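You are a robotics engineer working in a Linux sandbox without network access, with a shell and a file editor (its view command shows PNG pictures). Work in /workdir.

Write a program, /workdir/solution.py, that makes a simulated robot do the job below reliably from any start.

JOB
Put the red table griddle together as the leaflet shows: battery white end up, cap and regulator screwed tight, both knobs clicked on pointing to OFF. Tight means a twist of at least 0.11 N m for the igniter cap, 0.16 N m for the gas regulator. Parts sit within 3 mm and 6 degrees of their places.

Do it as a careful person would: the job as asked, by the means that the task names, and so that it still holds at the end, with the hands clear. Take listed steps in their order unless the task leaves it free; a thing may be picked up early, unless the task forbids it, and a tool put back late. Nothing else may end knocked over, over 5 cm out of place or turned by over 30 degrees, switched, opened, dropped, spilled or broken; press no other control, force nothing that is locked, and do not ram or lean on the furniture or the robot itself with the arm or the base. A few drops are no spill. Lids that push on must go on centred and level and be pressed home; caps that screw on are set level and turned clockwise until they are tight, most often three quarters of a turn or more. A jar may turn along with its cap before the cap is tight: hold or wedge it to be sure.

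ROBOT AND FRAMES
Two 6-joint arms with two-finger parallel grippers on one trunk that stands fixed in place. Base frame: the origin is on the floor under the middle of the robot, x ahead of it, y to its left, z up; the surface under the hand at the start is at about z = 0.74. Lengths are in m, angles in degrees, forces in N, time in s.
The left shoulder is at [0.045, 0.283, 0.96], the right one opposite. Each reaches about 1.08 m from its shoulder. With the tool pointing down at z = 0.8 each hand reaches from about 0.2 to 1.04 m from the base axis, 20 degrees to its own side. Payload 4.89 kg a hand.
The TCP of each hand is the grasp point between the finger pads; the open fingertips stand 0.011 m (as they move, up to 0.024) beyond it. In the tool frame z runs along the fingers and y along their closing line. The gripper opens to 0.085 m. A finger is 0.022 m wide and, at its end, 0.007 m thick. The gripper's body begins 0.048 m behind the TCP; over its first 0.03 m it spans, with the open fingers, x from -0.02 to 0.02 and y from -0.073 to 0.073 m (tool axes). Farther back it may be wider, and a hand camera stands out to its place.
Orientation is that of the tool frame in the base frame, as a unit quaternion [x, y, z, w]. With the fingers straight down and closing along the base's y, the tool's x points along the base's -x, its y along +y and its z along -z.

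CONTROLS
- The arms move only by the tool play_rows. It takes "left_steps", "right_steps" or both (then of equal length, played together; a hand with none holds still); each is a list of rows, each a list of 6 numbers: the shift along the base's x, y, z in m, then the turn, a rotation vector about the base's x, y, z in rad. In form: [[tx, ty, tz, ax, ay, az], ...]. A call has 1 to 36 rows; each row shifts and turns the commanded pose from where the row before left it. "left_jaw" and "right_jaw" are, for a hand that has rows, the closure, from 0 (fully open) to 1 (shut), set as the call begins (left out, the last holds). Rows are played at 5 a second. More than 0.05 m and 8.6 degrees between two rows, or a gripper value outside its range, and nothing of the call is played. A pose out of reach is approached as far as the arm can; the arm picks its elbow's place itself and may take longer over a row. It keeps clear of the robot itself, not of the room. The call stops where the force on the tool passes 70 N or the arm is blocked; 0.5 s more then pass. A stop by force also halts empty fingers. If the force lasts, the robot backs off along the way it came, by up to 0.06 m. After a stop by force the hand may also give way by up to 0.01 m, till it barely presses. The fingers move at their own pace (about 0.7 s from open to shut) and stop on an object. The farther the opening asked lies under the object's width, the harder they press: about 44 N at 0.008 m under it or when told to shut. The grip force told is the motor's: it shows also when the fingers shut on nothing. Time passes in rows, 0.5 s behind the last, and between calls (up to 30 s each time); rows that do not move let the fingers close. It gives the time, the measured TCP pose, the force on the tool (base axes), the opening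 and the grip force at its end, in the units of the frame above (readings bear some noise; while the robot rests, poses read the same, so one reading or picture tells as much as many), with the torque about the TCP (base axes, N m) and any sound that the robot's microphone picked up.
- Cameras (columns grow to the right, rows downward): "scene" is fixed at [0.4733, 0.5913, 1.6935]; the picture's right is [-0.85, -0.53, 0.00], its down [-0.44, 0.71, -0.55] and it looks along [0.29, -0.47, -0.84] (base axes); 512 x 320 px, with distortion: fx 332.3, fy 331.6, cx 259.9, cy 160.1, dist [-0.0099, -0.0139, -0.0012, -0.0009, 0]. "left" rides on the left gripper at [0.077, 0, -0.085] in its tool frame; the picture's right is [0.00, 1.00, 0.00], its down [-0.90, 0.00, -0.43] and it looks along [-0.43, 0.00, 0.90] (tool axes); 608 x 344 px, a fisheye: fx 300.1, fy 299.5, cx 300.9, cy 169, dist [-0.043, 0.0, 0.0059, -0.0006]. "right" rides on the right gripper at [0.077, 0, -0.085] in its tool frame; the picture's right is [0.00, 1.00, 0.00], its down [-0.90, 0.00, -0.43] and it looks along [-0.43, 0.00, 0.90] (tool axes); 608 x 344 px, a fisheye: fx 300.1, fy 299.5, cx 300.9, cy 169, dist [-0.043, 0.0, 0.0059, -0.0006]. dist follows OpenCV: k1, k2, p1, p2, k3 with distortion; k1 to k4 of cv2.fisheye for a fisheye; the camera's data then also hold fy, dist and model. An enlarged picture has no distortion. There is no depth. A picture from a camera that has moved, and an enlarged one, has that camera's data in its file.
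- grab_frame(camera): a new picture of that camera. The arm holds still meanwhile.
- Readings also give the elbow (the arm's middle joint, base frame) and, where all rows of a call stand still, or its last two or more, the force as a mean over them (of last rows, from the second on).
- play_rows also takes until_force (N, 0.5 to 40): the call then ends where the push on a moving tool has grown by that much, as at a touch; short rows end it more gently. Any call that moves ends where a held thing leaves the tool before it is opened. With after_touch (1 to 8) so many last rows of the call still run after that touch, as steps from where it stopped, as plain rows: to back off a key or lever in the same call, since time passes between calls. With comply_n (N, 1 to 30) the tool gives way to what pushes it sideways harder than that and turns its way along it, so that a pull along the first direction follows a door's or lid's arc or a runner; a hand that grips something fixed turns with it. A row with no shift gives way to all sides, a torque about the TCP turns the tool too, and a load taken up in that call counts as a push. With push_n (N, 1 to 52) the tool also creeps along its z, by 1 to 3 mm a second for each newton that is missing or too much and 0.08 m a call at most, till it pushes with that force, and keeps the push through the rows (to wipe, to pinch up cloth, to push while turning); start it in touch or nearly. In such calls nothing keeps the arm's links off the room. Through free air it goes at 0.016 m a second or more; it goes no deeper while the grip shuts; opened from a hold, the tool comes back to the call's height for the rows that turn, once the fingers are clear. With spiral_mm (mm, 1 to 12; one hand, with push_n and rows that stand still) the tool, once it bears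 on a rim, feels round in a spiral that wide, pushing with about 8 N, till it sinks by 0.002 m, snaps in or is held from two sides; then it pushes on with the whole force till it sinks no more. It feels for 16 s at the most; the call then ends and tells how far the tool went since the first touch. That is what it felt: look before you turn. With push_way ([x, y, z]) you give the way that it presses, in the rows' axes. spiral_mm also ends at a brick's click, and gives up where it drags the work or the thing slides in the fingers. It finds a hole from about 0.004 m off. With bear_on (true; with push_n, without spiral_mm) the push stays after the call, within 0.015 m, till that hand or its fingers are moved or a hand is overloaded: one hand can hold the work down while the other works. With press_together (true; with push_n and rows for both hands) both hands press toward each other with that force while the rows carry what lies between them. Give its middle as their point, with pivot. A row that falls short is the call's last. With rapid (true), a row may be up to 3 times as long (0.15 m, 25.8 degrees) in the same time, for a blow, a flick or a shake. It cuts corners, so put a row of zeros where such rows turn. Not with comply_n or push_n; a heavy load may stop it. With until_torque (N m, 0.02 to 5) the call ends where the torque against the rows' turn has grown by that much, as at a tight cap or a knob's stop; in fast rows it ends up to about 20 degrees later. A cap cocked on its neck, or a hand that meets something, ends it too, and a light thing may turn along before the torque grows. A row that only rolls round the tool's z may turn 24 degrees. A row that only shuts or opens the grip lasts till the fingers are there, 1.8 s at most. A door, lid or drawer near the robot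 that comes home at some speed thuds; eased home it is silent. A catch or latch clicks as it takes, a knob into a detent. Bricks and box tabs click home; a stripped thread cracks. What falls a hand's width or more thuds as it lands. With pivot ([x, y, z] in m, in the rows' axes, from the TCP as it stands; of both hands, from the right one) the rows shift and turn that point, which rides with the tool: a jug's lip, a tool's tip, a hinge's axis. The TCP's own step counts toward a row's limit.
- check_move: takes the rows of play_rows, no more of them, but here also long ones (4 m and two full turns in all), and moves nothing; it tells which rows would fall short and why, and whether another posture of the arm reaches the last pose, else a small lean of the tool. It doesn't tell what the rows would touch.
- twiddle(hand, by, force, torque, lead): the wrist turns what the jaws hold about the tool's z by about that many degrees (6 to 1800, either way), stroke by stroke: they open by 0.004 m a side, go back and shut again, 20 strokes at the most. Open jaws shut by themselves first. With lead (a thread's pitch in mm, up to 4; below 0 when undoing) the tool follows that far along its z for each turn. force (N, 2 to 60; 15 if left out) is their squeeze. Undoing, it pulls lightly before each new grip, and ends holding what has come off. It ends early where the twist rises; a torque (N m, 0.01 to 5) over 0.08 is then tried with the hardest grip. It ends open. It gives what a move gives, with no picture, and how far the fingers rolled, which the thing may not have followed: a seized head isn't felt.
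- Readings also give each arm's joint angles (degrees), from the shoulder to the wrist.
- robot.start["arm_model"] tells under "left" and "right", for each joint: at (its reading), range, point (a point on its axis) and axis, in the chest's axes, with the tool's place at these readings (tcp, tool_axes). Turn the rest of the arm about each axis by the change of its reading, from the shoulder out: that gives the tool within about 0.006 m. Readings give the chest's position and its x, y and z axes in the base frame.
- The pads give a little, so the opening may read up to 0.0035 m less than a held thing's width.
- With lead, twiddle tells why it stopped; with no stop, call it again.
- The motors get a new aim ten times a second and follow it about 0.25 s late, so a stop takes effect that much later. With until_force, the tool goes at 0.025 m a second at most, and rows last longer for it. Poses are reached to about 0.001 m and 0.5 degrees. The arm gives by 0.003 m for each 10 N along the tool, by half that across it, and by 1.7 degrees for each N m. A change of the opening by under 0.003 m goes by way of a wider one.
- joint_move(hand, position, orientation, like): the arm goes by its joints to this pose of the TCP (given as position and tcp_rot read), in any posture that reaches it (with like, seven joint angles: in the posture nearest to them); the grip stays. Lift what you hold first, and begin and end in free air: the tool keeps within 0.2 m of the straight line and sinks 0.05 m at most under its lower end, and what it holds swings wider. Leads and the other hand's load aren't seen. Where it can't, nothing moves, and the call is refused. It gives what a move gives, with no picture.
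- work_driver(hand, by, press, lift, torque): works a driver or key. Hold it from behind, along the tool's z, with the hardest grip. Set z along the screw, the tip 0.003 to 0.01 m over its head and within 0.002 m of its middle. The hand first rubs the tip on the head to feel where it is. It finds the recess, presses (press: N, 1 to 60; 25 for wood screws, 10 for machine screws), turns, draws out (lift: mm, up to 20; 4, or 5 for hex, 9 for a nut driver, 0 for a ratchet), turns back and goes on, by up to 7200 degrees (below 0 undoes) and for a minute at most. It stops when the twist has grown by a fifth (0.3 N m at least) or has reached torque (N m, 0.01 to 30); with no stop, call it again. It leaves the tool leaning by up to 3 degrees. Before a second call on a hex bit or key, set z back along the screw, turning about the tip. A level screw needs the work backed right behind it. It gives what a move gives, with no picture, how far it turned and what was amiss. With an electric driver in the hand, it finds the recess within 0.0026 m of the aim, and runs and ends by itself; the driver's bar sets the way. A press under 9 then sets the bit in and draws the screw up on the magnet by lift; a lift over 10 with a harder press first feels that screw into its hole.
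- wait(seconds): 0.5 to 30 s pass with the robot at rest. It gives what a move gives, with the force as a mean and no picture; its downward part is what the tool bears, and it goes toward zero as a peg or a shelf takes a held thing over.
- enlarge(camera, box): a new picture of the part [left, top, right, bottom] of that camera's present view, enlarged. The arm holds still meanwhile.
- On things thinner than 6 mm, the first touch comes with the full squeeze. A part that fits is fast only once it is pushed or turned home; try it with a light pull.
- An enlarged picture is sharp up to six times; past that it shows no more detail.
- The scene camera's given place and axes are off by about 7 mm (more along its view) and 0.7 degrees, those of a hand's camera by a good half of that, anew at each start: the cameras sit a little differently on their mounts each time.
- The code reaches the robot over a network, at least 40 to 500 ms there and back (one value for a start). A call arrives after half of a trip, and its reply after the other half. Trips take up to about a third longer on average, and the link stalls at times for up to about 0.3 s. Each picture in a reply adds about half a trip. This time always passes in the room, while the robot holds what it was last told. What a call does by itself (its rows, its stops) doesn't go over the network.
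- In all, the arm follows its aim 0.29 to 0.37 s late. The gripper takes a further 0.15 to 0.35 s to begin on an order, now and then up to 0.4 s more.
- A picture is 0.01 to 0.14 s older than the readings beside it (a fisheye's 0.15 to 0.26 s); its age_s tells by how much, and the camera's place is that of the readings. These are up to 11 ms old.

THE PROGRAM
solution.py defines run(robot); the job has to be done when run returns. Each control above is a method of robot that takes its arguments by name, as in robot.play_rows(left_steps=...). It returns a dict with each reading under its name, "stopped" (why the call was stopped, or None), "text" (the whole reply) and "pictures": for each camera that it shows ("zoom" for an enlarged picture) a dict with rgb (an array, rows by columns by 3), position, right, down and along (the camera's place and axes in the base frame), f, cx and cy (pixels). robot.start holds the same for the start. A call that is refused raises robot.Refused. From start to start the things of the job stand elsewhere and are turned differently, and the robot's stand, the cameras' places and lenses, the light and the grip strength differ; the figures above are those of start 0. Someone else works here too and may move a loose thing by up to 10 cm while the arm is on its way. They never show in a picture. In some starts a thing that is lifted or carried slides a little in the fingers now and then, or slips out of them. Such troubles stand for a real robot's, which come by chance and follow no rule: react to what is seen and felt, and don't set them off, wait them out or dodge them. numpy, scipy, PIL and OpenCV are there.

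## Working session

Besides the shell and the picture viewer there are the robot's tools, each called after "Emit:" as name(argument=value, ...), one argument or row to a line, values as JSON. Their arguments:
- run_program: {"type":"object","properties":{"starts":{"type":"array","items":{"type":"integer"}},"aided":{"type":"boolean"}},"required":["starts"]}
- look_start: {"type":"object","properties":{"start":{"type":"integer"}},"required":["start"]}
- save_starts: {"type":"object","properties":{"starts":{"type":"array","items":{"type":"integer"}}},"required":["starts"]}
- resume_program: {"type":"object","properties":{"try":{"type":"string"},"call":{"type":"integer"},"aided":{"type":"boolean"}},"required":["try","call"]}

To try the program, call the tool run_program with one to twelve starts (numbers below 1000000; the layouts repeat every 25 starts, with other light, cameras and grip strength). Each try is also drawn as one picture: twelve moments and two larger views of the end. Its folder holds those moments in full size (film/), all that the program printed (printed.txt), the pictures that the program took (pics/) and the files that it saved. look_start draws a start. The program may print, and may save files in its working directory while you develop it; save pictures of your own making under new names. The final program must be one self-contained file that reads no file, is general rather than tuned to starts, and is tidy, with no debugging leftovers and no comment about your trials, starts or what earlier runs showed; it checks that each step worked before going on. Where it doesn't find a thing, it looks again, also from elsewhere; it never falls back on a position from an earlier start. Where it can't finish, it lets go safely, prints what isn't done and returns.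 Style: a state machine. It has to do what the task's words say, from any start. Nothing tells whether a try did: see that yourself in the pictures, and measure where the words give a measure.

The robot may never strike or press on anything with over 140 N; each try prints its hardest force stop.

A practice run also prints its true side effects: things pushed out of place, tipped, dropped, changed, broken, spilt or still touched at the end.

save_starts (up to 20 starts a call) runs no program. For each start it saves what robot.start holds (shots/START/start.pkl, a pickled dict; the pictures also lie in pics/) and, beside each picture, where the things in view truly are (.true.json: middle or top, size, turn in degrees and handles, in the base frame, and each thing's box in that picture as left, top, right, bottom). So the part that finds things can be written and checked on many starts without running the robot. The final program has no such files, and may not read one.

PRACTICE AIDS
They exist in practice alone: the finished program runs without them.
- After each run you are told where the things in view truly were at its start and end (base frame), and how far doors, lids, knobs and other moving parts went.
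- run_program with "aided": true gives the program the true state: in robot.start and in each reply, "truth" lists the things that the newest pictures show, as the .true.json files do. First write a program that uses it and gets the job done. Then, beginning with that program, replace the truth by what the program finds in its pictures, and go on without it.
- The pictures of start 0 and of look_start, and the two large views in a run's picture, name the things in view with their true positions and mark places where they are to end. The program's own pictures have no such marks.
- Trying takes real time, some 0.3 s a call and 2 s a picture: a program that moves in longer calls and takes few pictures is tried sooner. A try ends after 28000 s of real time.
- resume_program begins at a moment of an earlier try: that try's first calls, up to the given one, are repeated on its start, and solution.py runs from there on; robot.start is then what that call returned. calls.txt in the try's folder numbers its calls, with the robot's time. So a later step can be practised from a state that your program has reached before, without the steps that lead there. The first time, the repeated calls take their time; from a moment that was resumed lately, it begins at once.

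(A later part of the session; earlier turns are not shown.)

```bash
cd /workdir/dev; cat src/d_hand.py src/e_things.py
```

```text
# ---------------------------------------------------------------- the arms

WIDE_BOX, NEAR_BOX = [131, 2, 471, 342], [186, 110, 416, 340]
STILL = [0.0] * 6
UP = np.array([0.0, 0, 1])


class Trouble(Exception):
    """A step did not work."""


def heading(tool):
    """The turn of the closing line about the upright."""
    return np.degrees(np.arctan2(-tool[..., 0, 1], tool[..., 1, 1]))


def raised(pose, height):
    return shift(z=height) @ pose


def withdrawn(tool, height):
    """The tool raised along the faces of its pads."""
    way = UP - tool[2, 1] * tool[:3, 1]
    return shift(*way * height / way[2]) @ tool


def between(start, end, share):
    """A pose on the way; the heading never passes the wrist's end stop."""
    first, last = (turn(z=-heading(pose)) @ pose for pose in (start, end))
    pose = (turn(z=heading(start) + share * (heading(end) - heading(start)))
            @ turn(*share * rotvec(last @ inv(first))) @ first)
    pose[:3, 3] = start[:3, 3] + share * (end[:3, 3] - start[:3, 3])
    return pose


def rows_between(start, end, step):
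    swing = sum(norm(rotvec(between(start, end, share + 0.25) @ inv(between(start, end, share))))
                for share in (0, 0.25, 0.5, 0.75))
    count = int(max(norm(end[:3, 3] - start[:3, 3]) / step, swing / min(7, 0.3 * step))) + 1
    poses = [between(start, end, share) for share in np.linspace(0, 1, count + 1)]
    return [np.r_[(b - a)[:3, 3] / 1000, np.radians(rotvec(b @ inv(a)))].tolist() for a, b in zip(poses, poses[1:])]


def in_step(rows, arm):
    """The rows for a point that lies at arm from the TCP and moves with the tool."""
    for row in rows:
        swung = moved(turn(*np.degrees(row[3:])), arm)
        yield np.r_[row[:3] + (swung - arm) / 1000, row[3:]].tolist()
        arm = swung


class Hand:
    """One arm with its gripper and camera. Its pose is the reading, corrected by the last picture's place."""

    def __init__(self, robot, side, sounds):
        self.robot, self.side, self.sounds = robot, side, sounds
        self.sign = 1 if side == 'left' else -1
        axes = np.array(robot.start['chest axes']).T
        self.shoulder = 1000 * (axes @ robot.start['arm_model'][side]['point'][0] + robot.start['chest position'])
        self.mount, self.tint, self.bias = CAMERA, None, np.eye(4)
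        self.partner = None     # the other hand, while both carry one thing
        self.read(robot.start)
        self.home = shift(620, 400 * self.sign, TABLE_TOP + 300) @ DOWN

    def read(self, reply):
        self.reading = np.eye(4)
        self.reading[:3, :3] = Rotation.from_quat(reply[self.side + '_tcp_rot']).as_matrix()
        self.reading[:3, 3] = 1000 * np.array(reply[self.side + '_position'])
        self.opening = 1000 * reply[self.side + '_gripper_width']
        self.stopped, self.text = reply['stopped'] or '', reply['text']
        if self.partner:
            self.partner.read(reply)

    def call(self, control, **options):
        """Runs a control, and notes the snap of a knob that clicks on and the pop of one that comes loose."""
        reply = control(**options)
        self.sounds += re.findall('snap|pop', ' '.join(re.findall('heard: .*', reply['text'])))
        return reply

    @property
    def pose(self):
        return self.bias @ self.reading

    def reaches(self, tools):
        """Whether the arm gets to these poses without stretching out or meeting the wrist's end stop."""
        wrist = tools[..., :3, 3] - 242 * tools[..., :3, 2] - self.shoulder
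        out = np.maximum(norm(wrist[..., :2], axis=-1), 134)
        pan = np.arctan2(wrist[..., 1], wrist[..., 0]) + self.sign * np.arcsin(133.7 / out)
        ahead = np.stack([np.cos(pan), np.sin(pan), 0 * pan], -1)
        wrist = wrist - 100 * unit(np.cross(tools[..., :3, 2], np.cross(UP, ahead)))
        roll = np.maximum(np.abs(heading(tools) - np.degrees(pan)), np.abs(heading(tools)))
        return (out > 330) & (np.hypot((wrist * ahead).sum(-1), wrist[..., 2]) < 808) & (roll < 160)

    def drawn_in(self, tool):
        """The pose, moved toward the shoulder as far as the reach needs."""
        inward = unit((self.shoulder - tool[:3, 3]) * [1, 1, 0])
        return next(filter(self.reaches, (shift(*way * inward) @ tool for way in range(0, 60, 3))), tool)

    def gaze(self, point, yaw):
        """The pose from which the camera looks at a point, leaning outward no more than the reach needs; or None."""
        tool = shift(*point) @ turn(z=yaw) @ DOWN @ shift(-45, 0, -160)
        outward = np.cross(unit((point - self.shoulder) * [1, 1, 0]), UP)
        leaning = (about(point, np.r_[0, 0, 0, lean * outward]) @ tool for lean in range(0, 31, 5))
        return next((pose for pose in leaning if self.reaches(pose)), None)

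    def play(self, rows, opening=None, **options):
        if opening is not None:
            options[self.side + '_jaw'] = float(np.clip(1 - opening / 85, 0, 1))
        for part in np.array_split(rows, (len(rows) + 35) // 36):
            options[self.side + '_steps'] = part.tolist()
            if self.partner:
                options[self.partner.side + '_steps'] = list(in_step(part, (self.partner.pose - self.pose)[:3, 3]))
            self.read(self.call(self.robot.play_rows, **options))
            if self.stopped:
                break

    def move(self, *poses, step=45.0, **options):
        """Goes through the poses, halting at each; tells whether it got to the end."""
        rows = []
        for start, end in zip((self.pose,) + poses, poses):
            rows += [STILL] * bool(rows) + rows_between(start, end, step)
        self.play(rows, **options)
        return not self.stopped

    def go(self, *poses, **options):
        allowed = 8 if self.move(*poses, **options) else 3
        if norm((self.pose - poses[-1])[:3, 3]) > allowed:
            raise Trouble(f'the {self.side} hand fell short: {self.stopped or "out of reach"}')

    def settle(self, pose, within):
        """Makes up for the arm's scatter."""
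        for _ in range(4):
            if norm((self.pose - pose)[:2, 3]) < within and abs(self.pose[2, 3] - pose[2, 3]) < 1.5:
                break
            self.go(pose)

    def feel_round(self):
        """Bears down on what is held and moves it in a small spiral, so that it finds its way in."""
        if self.partner:
            spiral = np.array([moved(turn(z=30 * i), (0.4 + 0.06 * i, 0, 0)) * (0 < i < 35) for i in range(36)])
            self.play(np.c_[np.diff(spiral, axis=0) / 1000, np.zeros((35, 3))], push_n=4, push_way=[0, 0, -1])
        else:
            self.play([STILL] * 4, push_n=8, spiral_mm=3, push_way=[0, 0, -1])

    def set_jaws(self, opening):
        self.play([STILL], opening)

    def holds(self, width):
        return 'left the tool' not in self.stopped and all(
            abs(hand.opening - width) < min(3.5, 0.65 * width) for hand in (self, self.partner or self))

    def screw(self, by, **options):
        """Turns what lies between the fingers; gives how far they rolled."""
        self.read(self.call(self.robot.twiddle, hand=self.side, by=by, **options))
        return abs(float(re.search(r'fingers rolled: (\S+)', self.text)[1]))

    def picture(self, box):
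        return self.call(self.robot.enlarge, camera=self.side, box=box)['pictures']['zoom']

    def look(self):
        view = View(self.picture(WIDE_BOX), self.mount, self.tint)
        self.tint, self.bias = view.tint, view.tool @ inv(self.reading)
        return view.among([(hand_shape(self.opening, False), view.tool, 0.7)])


# ---------------------------------------------------------------- the parts and their places

ROUND = [turn(z=yaw) for yaw in range(-180, 180, 15)]
HALF_TURNS = [turn(), turn(z=180)]
TILTS = (0, -8, 8, -15, 15, -23, 23, -32, 32, -45, 45)
ALL_TILTS = sorted({quarter + tilt for quarter in (-180, -90, 0, 90) for tilt in TILTS})


@dataclass(frozen=True, eq=False)
class Hold:
    """One way to pinch a part."""
    point: tuple        # where the part is pinched
    tool: np.ndarray    # the tool's pose in the part's frame
    frame: np.ndarray   # a turn in the part's frame that brings y onto the closing line
    width: float
    cost: float
    flat: bool          # the part is so thin that the fingertips must touch what it lies on


def pinches(points, width, depths, frames=(turn(),), tilts=TILTS, cost=0.0):
    """Holds from above in each frame, tilted about the closing line. The fingertips go a depth past a point."""
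    holds = []
    for (rank, depth), tilt in itertools.product(enumerate(depths), tilts):
        slant = np.radians(abs((tilt + 45) % 90 - 45))
        tool = DOWN @ turn(y=tilt) @ shift(z=(depth - 11 * np.sin(slant)) / np.cos(slant) - fingertip(width))
        holds += [Hold(point, shift(*point) @ frame @ tool, frame, width, cost + rank + place / 3, depth == 0)
                  for (place, point), frame in itertools.product(enumerate(points), frames)]
    return holds


@dataclass(frozen=True, eq=False)
class Kind:
    name: str
    shape: Shape
    holds: list = ()
    same: list = (turn(),)      # the motions that leave the thing as it is
    round: bool = False         # its outline is the same all round its z
    lean: float = 45.0          # how far the hand may lean at the seat
    entry: float = 0.0          # how far over its seat the part may first touch
    rest: float = 0.0           # how far over its seat it comes to bear
    slop: float = 2.0           # how much higher than that it may be let go
    heavy: bool = False         # it takes both hands
    clicks: bool = False        # it is fast only once it has clicked on
    lead: float = 0.0           # the pitch of its thread
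    twist: float = 0.0          # the twist that it is tightened with, in N m

    def steady(self, turns):
        """Those of the turns in which the thing stays put, as poses on the spot at the origin."""
        corners = [moved(pose, self.shape.corners) for pose in turns]
        return np.reshape([shift(*-moved(pose, self.shape.centre)[:2], -points[:, 2].min()) @ pose
                           for pose, points in zip(turns, corners)
                           if np.ptp(points[:, 2]) < 4 * np.ptp(points, axis=0).min()], (-1, 4, 4))

    def rests(self, hold, upright):
        """How the thing can be put down, upright or else on its side, with the closing line of a hold level."""
        turns = [turn(y=tilt) @ inv(hold.frame) for tilt in (-90, 0, 90, 180)]
        return self.steady([turn()] if upright else [pose for pose in turns if abs(pose[2, 2]) < 0.01])

    @cached_property
    def faces(self):
        """The different ways in which the thing can lie level."""
        turns = [turn(), turn(x=180), turn(y=90), turn(y=-90), turn(x=90), turn(x=-90)]
        return self.steady([pose for i, pose in enumerate(turns) if not any(
            np.allclose(pose[2, :3], (other @ same)[2, :3])
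            for other in turns[:i] for same in (ROUND if self.round else self.same))])

    @cached_property
    def plain_holds(self):
        """The first choice of holds, from above and with a level closing line; the straightest first."""
        holds = [hold for hold in self.holds if hold.cost == 0 and hold.tool[2, 2] < -0.9 and abs(hold.tool[2, 1]) < 0.01]
        return sorted(holds, key=lambda hold: hold.tool[2, 2])


def guard_kind(name, length):
    places = (0, -25, 25, -45, 45)
    holds = (pinches([(0, y, 46) for y in places], 3, [6.5], [turn(z=90)])
             + pinches([(0, y, 26) for y in places], 52, [5], [turn(y=90) @ turn(z=90)], cost=2)
             + pinches([(0, y, 26) for y in places], 52, [0], [turn(y=90) @ turn(z=90)], [0], cost=3))
    same = [half @ flip for half in HALF_TURNS for flip in (turn(), shift(z=52) @ DOWN)]
    return Kind(name, guard_shape(length), holds, same, lean=15, entry=26, slop=8)


BODY = Kind('body', body_shape(), pinches([(-88.5, 0, 62)], 3, [8], [turn(z=90), turn(z=-90)], [0]))
BLOCK = Kind('guard block', BLOCK_SHAPE)
HOLDER = Kind('battery holder', HOLDER_SHAPE)
BURNER = Kind('burner tube', BURNER_SHAPE,
              pinches([(0, 0, 9), (-25, 0, 9), (25, 0, 9)], 18, [6.8, 4.5],
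                      [turn(x=roll) @ half for roll in [-5, 5, *range(-180, 180, 10)] for half in HALF_TURNS]),
              entry=9.5)
BATTERY = Kind('battery', BATTERY_SHAPE,
               pinches([(0, 0, 41), (0, 0, 25)], 14, [9, 5.5], tilts=ALL_TILTS)
               + pinches([(0, 0, 25), (-7, 0, 25), (7, 0, 25)], 50, [5.5], [turn(x=90), turn(x=-90)], cost=4),
               ROUND, round=True, entry=42, rest=13)
CAP = Kind('igniter cap', CAP_SHAPE, pinches([(0, 0, 10)], 28, [6, 3], tilts=ALL_TILTS),
           ROUND, round=True, entry=18, rest=4.5, lead=2, twist=0.22)
REGULATOR = Kind('gas regulator', REGULATOR_SHAPE, pinches([(0, 0, 28)], 36, [8, 4], tilts=ALL_TILTS),
                 ROUND, round=True, entry=12, rest=7, lead=1.5, twist=0.3)
KNOB = Kind('knob', KNOB_SHAPE, pinches([(0, 0, 10)], 36, [6.5], ROUND, ALL_TILTS),
            round=True, lean=15, entry=12, clicks=True)
LONG_GUARD, SHORT_GUARD = guard_kind('long guard', 180), guard_kind('short guard', 120)
CUP = Kind('drip cup', CUP_SHAPE,
           pinches([(0, -24.6, 34), (6, -24.6, 34)], 3, [8], HALF_TURNS)
           + pinches([(0, 0, 30), (0, 0, 20)], 51, [8], tilts=ALL_TILTS, cost=1)
           + pinches([(0, 0, 30), (0, 0, 20)], 45, [8], [turn(z=90)], ALL_TILTS, cost=1),
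           HALF_TURNS, entry=13, slop=4)
PLATE = Kind('cooking plate', plate_shape(),
             pinches([(x, y, 29) for x in (0, -25, 25, -50, 50) for y in (136.5, -136.5)], 3, [8], HALF_TURNS)
             + pinches([(88.5, 0, 29)], 3, [8], [turn(z=90), turn(z=-90)]),
             entry=12, slop=4, heavy=True)


class Thing:
    """A thing that lies by itself, or one that rides on a base: a holder, the body or a hand."""

    def __init__(self, kind, seat=None, base=None, local=None):
        self.kind, self.shape, self.seat = kind, kind.shape, seat
        self.base, self.local = base, local
        self.home, self.done, self.attempts, self.rolled = None, False, 0, 0.0

    @property
    def pose(self):
        if self.base is None:
            return self.local
        return None if self.base.pose is None else self.base.pose @ self.local

    @property
    def centre(self):
        return moved(self.pose, self.shape.centre)

    @property
    def fallen(self):
        return self.pose[2, 2] < 0.999 or self.pose[2, 3] > TABLE_TOP + 4

    def put(self, pose, base=None):
        self.base, self.local = base, pose if base is None else inv(base.pose) @ pose

    def points(self):
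        return moved(self.pose, self.shape.hull)


def leaflet(holder, block):
    """The parts in the leaflet's order, each with its seat on the body."""
    return [
        Thing(BURNER, shift(0, 60, 33.7)),
        Thing(BURNER, shift(0, -60, 33.7)),
        Thing(BATTERY, shift(-133, 110, 16), holder, shift(z=6)),
        Thing(CAP, shift(-133, 110, 48)),
        Thing(REGULATOR, shift(-133, -110, 50)),
        Thing(KNOB, shift(-133, 43, 48)),
        Thing(KNOB, shift(-133, -43, 48)),
        Thing(LONG_GUARD, shift(95.7, 35, 34), block, shift(40, 0, 6)),
        Thing(SHORT_GUARD, shift(0, -145.7, 34) @ turn(z=90), block, shift(0, 0, 6)),
        Thing(SHORT_GUARD, shift(0, 145.7, 34) @ turn(z=90), block, shift(-40, 0, 6)),
        Thing(CUP, shift(117.5, -102.1, 25)),
        Thing(PLATE, shift(z=70))]


# ---------------------------------------------------------------- where things are

def cells(points, size):
    return np.round(points[:, :2] / size) @ [1, 1000]


def squared(kind, pose):
    """The same place of a round thing, spun so that its y is level."""
    return pose @ turn(z=np.degrees(np.arctan2(pose[2, 1], pose[2, 0]))) if kind.round else pose


def pointed(kind, pose, views):
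    """A knob's pose turned to where its pointer is seen; any other pose as it is."""
    turns = [turned for view in views if kind is KNOB and (turned := pointer_turn(view, pose)) is not None]
    return pose @ turn(z=np.median(turns)) if turns else pose


def misfit(kind, pose, seat):
    """How far a part is from its seat, in mm and in degrees."""
    apart = norm(moved(pose, kind.shape.centre) - moved(seat, kind.shape.centre))
    if kind.same is ROUND:
        return apart, angle(pose[:3, 2], seat[:3, 2])
    return apart, min(norm(rotvec(inv(seat @ same) @ pose)) for same in kind.same)


class World:
    """Where the things are, as far as the pictures have shown. The views of a list are all of one hand."""

    def __init__(self):
        self.body, self.block, self.holder = Thing(BODY), Thing(BLOCK), Thing(HOLDER)
        self.parts = leaflet(self.holder, self.block)
        self.things = [self.body, self.block, self.holder] + self.parts
        self.table, self.clutter = np.zeros((0, 2), np.float32), np.zeros((0, 3))
        self.surveyed = False

    def riders(self, base):
        return [thing for thing in self.parts if thing.base is base]

    def known(self, *but):
        return [thing for thing in self.things if thing.pose is not None and thing not in but]

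    def loose(self):
        """What lies by itself, the things that are easiest to tell first."""
        order = [BODY, PLATE, BLOCK, HOLDER, CAP, BATTERY, BURNER, KNOB, REGULATOR, CUP, LONG_GUARD, SHORT_GUARD]
        return sorted((thing for thing in self.things if thing.base is None), key=lambda thing: order.index(thing.kind))

    def seat(self, part):
        return self.body.pose @ part.seat

    def slots(self, kind):
        """The empty places on the holders and the body into which a part of a kind fits."""
        places = [(self.body, part.seat) for part in self.parts if part.kind is kind] + [
            (part.base, part.local) for part in leaflet(self.holder, self.block) if part.kind is kind and part.base]
        poses = [base.pose @ local for base, local in places if base.pose is not None]
        return [pose for pose in poses if all(norm((thing.pose - pose)[:3, 3]) > 10 for thing in self.known()
                                              if thing.kind is kind)]

    def sits(self, part, pose):
        apart, askew = misfit(part.kind, pose, self.seat(part))
        return apart < 2.8 and askew < 5.5

    def gaps(self, shape, pose, but, within):
        return [within] + [clearance(shape, pose, thing.shape, thing.pose, within) for thing in self.known(*but)]

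    def gap(self, shape, pose, *but, within=8.0):
        """The least gap from a shape to the table top and the things."""
        return min(shape.lowest(pose) - TABLE_TOP, *self.gaps(shape, pose, but, within))

    def room(self, thing, pose):
        """How far a thing that rests at a pose stays from the table's edge and the other things."""
        return min(depth_in(self.table, moved(pose, thing.shape.corners)).min(),
                   *self.gaps(thing.shape, pose, [thing, *self.riders(thing)], 20))

    def top_along(self, start, end, radius, *but):
        """The height of the highest thing within radius of a level path."""
        points = np.vstack([np.zeros((0, 3))] + [thing.points() for thing in self.known(*but)])
        way, to = (end - start)[:2], points[:, :2] - start[:2]
        off = norm(to - np.clip(to @ way / (way @ way + 1e-9), 0, 1)[:, None] * way, axis=1)
        return points[off < radius, 2].max(initial=TABLE_TOP)

    def free_spots(self, part):
        """A few places on the table with room all round, those that are roomy and near both arms first."""
        spots = grid(np.arange(640, 900, 15), np.arange(-400, 600, 15), [TABLE_TOP + 15])
        room = np.min([depth_in(self.table, spots), norm(spots[:, None] - self.clutter, axis=2).min(1, initial=120)]
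                      + [thing.shape.distance(thing.pose, spots, 120) for thing in self.known(part)], 0)
        chosen = []
        for spot in spots[room > 45][np.argsort((norm(spots[:, :2] - [660, 0], axis=1) - 2.5 * room)[room > 45])]:
            if all(norm(spot - other) > 60 for other in chosen):
                chosen.append(spot)
        return [spot[:2] for spot in chosen[:6]]

    def add_table(self, view):
        self.table = cv2.convexHull(np.vstack([self.table, np.float32(view.bare_points(True)[:, :2])]))[:, 0]

    def note_clutter(self, views):
        """With all things known, what else hides the table has no part in the job."""
        views = self.sight(views)
        bare, hidden = (np.vstack([view.bare_points(table) for view in views]) for table in (True, False))
        _, first = np.unique(cells(hidden, 15), return_index=True)
        hidden = hidden[first[~np.isin(cells(hidden[first], 15), cells(bare, 15))]]
        gaps = np.min([thing.shape.distance(thing.pose, hidden, 40) for thing in self.known()], 0)
        self.clutter, self.surveyed = hidden[gaps >= 40], True

    def on_table(self, points):
        return (depth_in(self.table, points) > 0) & ~np.isin(cells(points, 15), cells(self.clutter, 15))

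    def sight(self, views, *but):
        return [view.among([(thing.shape, thing.pose, 1.0) for thing in self.known(*but)]) for view in views]

    def outlook(self, thing, views):
        """What to look for, a holder together with what it holds, and the views with all else as a backdrop."""
        riders = [] if thing is self.body else self.riders(thing)
        solids = [solid.placed(rider.local) for rider in riders for solid in rider.shape.solids]
        return Shape(thing.shape.solids + solids, 3) if riders else thing.shape, self.sight(views, thing, *riders)

    def shows(self, views, thing):
        """Whether the views would show enough of a thing that is where it is thought to be."""
        match = Match(*self.outlook(thing, views), RESTING)
        return match.tally(thing.pose[None], 0)[1, 0, 0] > match.due

    def confirm(self, thing, views, spread=RESTING):
        """Looks for a thing right where it is thought to be. One that rides on another can only lean on its foot."""
        match = Match(*self.outlook(thing, views), spread)
        if spread is RIDING:
            return match.near(thing.pose, 0, [turn(*lean) for lean in grid(steps(6, 1), steps(6, 1))])
        return match.near(thing.pose, SURE)

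    def confirm_held(self, part, views):
        """Looks for a part in the fingers, between which it may have slid down."""
        match = Match(*self.outlook(part, views), PINCHED, part.base.pose[:3, :3])
        pose = aligned_by_end(views[0], part.shape, part.pose) if part.kind in (LONG_GUARD, SHORT_GUARD) else part.pose
        return match.near(pose, LIKELY + 0.05, [shift(*-slide * pose[2, :3]) for slide in range(15)])

    def seeds(self, kind, shape, views, tumbled):
        """Poses strewn over the places that show the shape's colours and that no known thing explains."""
        count, points = 24000 if tumbled else 9000, np.vstack([view.odd_points(shape) for view in views])
        points = points[self.on_table(points) & (tumbled | (points[:, 2] < TABLE_TOP + 1))]
        if not len(points):
            return None
        _, cell, crowd = np.unique(cells(points, shape.radius + 10), return_inverse=True, return_counts=True)
        weight = np.minimum(1, 100 / crowd[cell])
        points = points[RANDOM.choice(len(points), count, p=weight / weight.sum())]
        poses = np.array([turn(z=yaw) for yaw in range(0, 360, 2)])[RANDOM.integers(0, 180, count)]
        if tumbled:
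            lots = np.array_split(poses @ RANDOM.choice(kind.faces, count), 3)
            poses = np.vstack([jiggled(shape, lot, size, TUMBLED, np.eye(3)) for lot, size in zip(lots, (0, 6, 16))])
            points[:, 2] += RANDOM.choice([0, 0, 10, 25], count) * RANDOM.random(count)
        under = (RANDOM.choice(shape.hull, count) - shape.centre) * np.sqrt(RANDOM.random((count, 1)))
        poses = centred(shape, poses[:, :3, :3], points - (poses[:, :3, :3] @ under[..., None])[..., 0])
        poses[:, 2, 3] += points[:, 2] - shape.lowest(poses)
        return poses

    def hunt(self, thing, views, tumbled):
        """Looks for a thing, upright on the table or lying anyhow: all over the views, or round its pose if it has one."""
        shape, views = self.outlook(thing, views)
        views = [view.for_hunting(self.on_table) for view in views]
        if thing.pose is None:
            seeds, count = self.seeds(thing.kind, shape, views, tumbled), 80 if tumbled else 40
        else:
            seeds, count = jiggled(shape, np.repeat(thing.pose[None], 2000, 0), 5, TUMBLED, np.eye(3)), 15
        if seeds is None:
            return 0.0, None
        match = Match(shape, views, TUMBLED if tumbled else RESTING)
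        finds = match.search(seeds, max(5, shape.radius / 6), count, partial(self.vacant, thing))
        if tumbled:
            finds += self.level_finds(thing, best_of(finds)[1], views)
        return best_of((merit * self.possible(thing, pose), pose) for merit, pose in finds)

    def vacant(self, thing, poses):
        """Whether the middle of a thing at each pose is over the table and clear of the known things."""
        middles, inner = poses[:, :3] @ np.r_[thing.shape.centre, 1], np.ptp(thing.shape.corners, axis=0).min() / 2
        vacant = self.on_table(middles)
        for other in self.known(thing, *self.riders(thing)):
            least = 5 if other.shape.colours == thing.shape.colours else min(inner, 9) - 4
            vacant &= other.shape.distance(other.pose, middles, 6) > least
        return vacant

    def possible(self, thing, pose):
        """Whether a thing at a pose is borne by something and not inside anything."""
        return self.vacant(thing, pose[None])[0] and abs(self.gap(thing.shape, pose, thing, *self.riders(thing))) < 6

    def level_under(self, point, *but):
        """The height of what lies straight under a point."""
        depths = [thing.shape.cast(thing.pose, point, -UP[None])[0][0] for thing in self.known(*but)]
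        return max([TABLE_TOP] + [point[2] - depth for depth in depths])

    def level_finds(self, thing, near, views):
        """Finds near a pose in which the thing lies level on what is under it; they count a little more."""
        shape, match, finds = thing.shape, Match(thing.shape, views, RESTING), []
        centre = moved(near, shape.centre)
        for face in thing.kind.faces:
            seeds = centred(shape, np.array([(turn(z=yaw) @ face)[:3, :3] for yaw in range(0, 360, 5)]), centre)
            pose = raised(seeds[match.merits(seeds, 4).argmax()], 10)
            for _ in range(4):
                pose = raised(pose, -self.gap(shape, pose, thing, within=20))
            levels = [shape.lowest(pose), self.level_under(centre + 5 * UP, thing)]
            for level in levels[int(np.ptp(levels) < 1.5):]:
                seeds[:, 2, 3] += level - shape.lowest(seeds)
                tried = jiggled(shape, np.repeat(seeds, 15, 0), 4, RESTING, np.eye(3))
                finds += [(merit + 0.03, pose) for merit, pose in match.search(tried, 4, 8)]
        return finds

    def place(self, thing, pose):
        """Takes a find. Where something else has moved a thing, its home goes with it."""
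        if thing.home is None:
            thing.home = pose
        elif thing.pose is not None and norm((pose - thing.pose)[:3, 3]) > 15:
            thing.home = pose @ inv(thing.pose) @ thing.home
        thing.put(squared(thing.kind, pose) if thing.kind.same is ROUND else pose)

    def seek(self, thing, groups):
        """The best find of a thing whose place is unknown. A part that was seen before may have fallen."""
        fallen, best = self.surveyed and thing.seat is not None, (0.0, None)
        if len(thing.kind.steady([turn()])):
            best = best_of(self.hunt(thing, views, False) for views in groups)
        for slot in self.slots(thing.kind) * fallen:
            best = best_of([best] + [Match(*self.outlook(thing, views), RIDING).judge(slot) for views in groups])
        for enough in (0.93, SURE, SURE - 0.07) * fallen:
            if best[0] < enough:
                best = best_of([best] + [self.hunt(thing, views, True) for views in groups])
        return best

    def review(self, groups, least):
        """Forgets the loose things that are not where they were, and seeks all unknown ones; gives those left over."""
        for thing in self.loose():
            showing = [views for views in groups if thing.pose is not None and self.shows(views, thing)]
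            if showing:
                anew = partial(self.hunt, tumbled=True) if thing.fallen else self.confirm
                merit, pose = best_of(anew(thing, views) for views in showing)
                self.place(thing, pose) if merit > LIKELY else thing.put(None)
        for thing in self.loose():
            if thing.pose is None:
                merit, pose = self.seek(thing, groups)
                if merit > least:
                    self.place(thing, pose)
        return [thing for thing in self.loose() if thing.pose is None]
```

```bash
cd /workdir/dev; cat src/f_plans.py
```

```text
# ---------------------------------------------------------------- choosing a hold

CARRY_HEIGHT = TABLE_TOP + 100
MEETING = np.array([700, 0, TABLE_TOP + 200])
Purpose = enum.Enum('Purpose', 'SEAT STAGE PASS BRACE SLIDE')


@dataclass
class Stance:
    """A hand holding the part at one of its poses."""
    hand: Hand
    hold: Hold
    pose: np.ndarray
    cost: float = 0.0
    spare: float = 20.0     # how much wider than the part the jaws may be

    @property
    def tool(self):
        return self.pose @ self.hold.tool


@dataclass
class Plan:
    purpose: Purpose
    pick: Stance
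    put: Stance
    then: 'Plan' = None     # how the other hand goes on

    @property
    def cost(self):
        return self.pick.cost + self.put.cost + (self.then.cost if self.then else 0)


def stances(hand, hold, poses, lean=47, slope=32, lift=True):
    """Those of the part's poses at which a hand reaches it with this hold, the least awkward first."""
    tools = poses @ hold.tool
    leans, slopes = np.degrees([np.arccos(np.clip(-tools[:, 2, 2], -1, 1)), np.arcsin(np.abs(tools[:, 2, 1]).clip(0, 1))])
    good = (leans < lean + 1) & (slopes < slope)
    if not good.any():
        return []
    tops = tools.copy()
    tops[:, 2, 3] += np.maximum(CARRY_HEIGHT - poses[:, 2, 3], 30) if lift else 50
    good &= hand.reaches(tools) & hand.reaches(tops)
    costs = leans / 16 + slopes / 8 + np.abs(heading(tools) + 15 * hand.sign) / 60
    return [Stance(hand, hold, poses[i], costs[i]) for i in np.argsort(costs) if good[i]]


def handy(hand, kind, pose):
    """Whether a hand reaches a part at a pose with a plain hold and little lean."""
    lean, poses = 0 if kind.lead else min(15, kind.lean / 1.5), pose @ np.array(kind.same)
    return any(stances(hand, hold, poses, lean, 1) for hold in kind.plain_holds)


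def meeting(giver, first, second):
    """The part's pose between the arms at which two tools on it lean alike, each toward its own side."""
    up, left = -unit(first[:3, 2] + second[:3, 2]), giver.sign * unit(second[:3, 2] - first[:3, 2])
    pose = shift(*MEETING)
    pose[:3, :3] = [np.cross(left, up), left, up]
    return pose @ shift(*-(first + second)[:3, 3] / 2)


class Planner:
    """Finds the next move for a part that lies at a pose."""

    def __init__(self, world, hands, part, pose, lift=True):
        self.world, self.hands, self.part, self.kind, self.pose, self.lift = world, hands, part, part.kind, pose, lift
        poses = pose @ np.array(self.kind.same)
        picks = (stances(hand, hold, poses, slope=48, lift=lift) for hand in hands for hold in self.kind.holds)
        self.picks = [options for options in picks if options]
        for stance in itertools.chain(*self.picks):
            stance.cost += stance.hold.cost + 2 * (stance.hand.sign * (pose[1, 3] - 40) < 0)
        self.pick = lru_cache(None)(lambda index: self.clearest(self.picks[index], (20, 14, 9, 6)))

    def clearest(self, options, spares, fits=lambda pose: True):
        """The best of the stances in which the hand is clear of everything, or None."""
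        best = None
        for stance in options:
            hold = stance.hold
            if best and best.cost <= stance.cost:
                break
            if self.world.gap(hand_shape(hold.width, False), stance.tool, self.part) < 0.8 or not fits(stance.pose):
                continue
            for spare in (10, 7) if hold.flat else spares:
                shape, cost = hand_shape(hold.width + spare), stance.cost + max(spares[0] - spare, 0) / 8
                if (not best or cost < best.cost) and shape.lowest(stance.tool) > TABLE_TOP + 0.8:
                    gap = min(self.world.gaps(shape, stance.tool, [self.part], 5))
                    if gap > 0.8 and (not best or cost + (5 - gap) / 2 < best.cost):
                        best = replace(stance, cost=cost + (5 - gap) / 2, spare=spare)
        return best

    def move(self, purpose, goals, lean=47, fits=lambda pose: True):
        """The best way for one hand to take the part to one of the poses goals(hold), or None."""
        options, best, least = [], None, np.inf
        for index, (first, *_) in enumerate(self.picks):
            poses = np.reshape(goals(first.hold), (-1, 4, 4))
            puts = stances(first.hand, first.hold, poses, lean, lift=self.lift)
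            if puts:
                options.append((first.cost + puts[0].cost, index, puts))
        for bound, index, puts in sorted(options):
            pick = bound < least and self.pick(index)
            put = pick and pick.cost + puts[0].cost < least and self.clearest(puts, (9,), fits)
            if put and pick.cost + put.cost < least:
                best, least = Plan(purpose, pick, put), pick.cost + put.cost
        return best

    def seats(self):
        return raised(self.world.seat(self.part), self.kind.rest) @ np.array(self.kind.same)

    def seat(self):
        seats = self.seats()
        return self.move(Purpose.SEAT, lambda hold: seats, self.kind.lean)

    def seat_together(self):
        """The right hand and then the left take a heavy part on opposite sides of its middle."""
        planners = {hand.side: Planner(self.world, [hand], self.part, self.pose) for hand in self.hands}
        plans, seats = [], self.seats()
        for x, y, z in {hold.point for hold in self.kind.holds if hold.point[1] > 0}:
            lead = planners['left'].move(Purpose.SEAT, lambda hold: seats if hold.point == (x, y, z) else [])
            brace = planners['right'].move(Purpose.BRACE, lambda hold: seats if hold.point == (-x, -y, z) else [])
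            if lead and brace:
                plans.append(replace(brace, then=lead))
        return min(plans, key=attrgetter('cost'), default=None)

    def stage(self, upright, go_on):
        """A move to a free spot on the table from which go_on finds the way."""
        for spot in self.world.free_spots(self.part):
            turns = shift(*spot, TABLE_TOP) @ np.array(ROUND)[:, None]
            plan = self.move(Purpose.STAGE, lambda hold: turns @ self.kind.rests(hold, upright),
                             fits=lambda pose: self.world.room(self.part, pose) > 12)
            if plan and go_on(Planner(self.world, self.hands, self.part, plan.put.pose)):
                return plan
        return None

    def hand_over(self):
        """A way in which one hand picks up a long part and the other takes it over and seats it."""
        plans = []
        for giver, taker in itertools.permutations(self.hands) if self.part.shape.radius > 60 else ():
            order = sorted((options[0].cost, index) for index, options in enumerate(self.picks)
                           if options[0].hand is giver)
            picks = itertools.islice(filter(None, (self.pick(index) for _, index in order)), 12)
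            puts = filter(None, (stances(taker, hold, self.seats(), self.kind.lean) for hold in self.kind.holds))
            puts = sorted(puts, key=lambda options: options[0].cost + options[0].hold.cost)
            puts = list(itertools.islice(filter(None, (self.clearest(options, (9,)) for options in puts)), 24))
            for pick, put, same in itertools.product(picks, puts, self.kind.same):
                first, second = pick.hold.tool, same @ put.hold.tool
                if 40 < angle(first[:3, 2], second[:3, 2]) < 125:
                    pose = meeting(giver, first, second)
                    give, take = Stance(giver, pick.hold, pose), Stance(taker, put.hold, pose @ same)
                    if giver.reaches(give.tool) and taker.reaches(take.tool):
                        plans.append(Plan(Purpose.PASS, pick, give, Plan(Purpose.SEAT, take, put)))
        plans.sort(key=lambda plan: plan.pick.cost + plan.then.put.cost + plan.then.put.hold.cost)
        return next((plan for plan in plans if self.apart(plan.put, plan.then.pick)), None)

    @staticmethod
    def apart(give, take):
        first, second = (hand_shape(stance.hold.width + stance.spare) for stance in (give, take))
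        return all(clearance(first, give.tool, second, take.tool @ shift(z=-back), 10) > 7 for back in (0, 20, 40))

    def short_way(self):
        return self.seat() or self.stage(True, Planner.seat) or self.hand_over()

    def any_way(self):
        if self.kind.heavy:
            return self.seat_together()
        return self.short_way() or self.stage(False, Planner.short_way)
```

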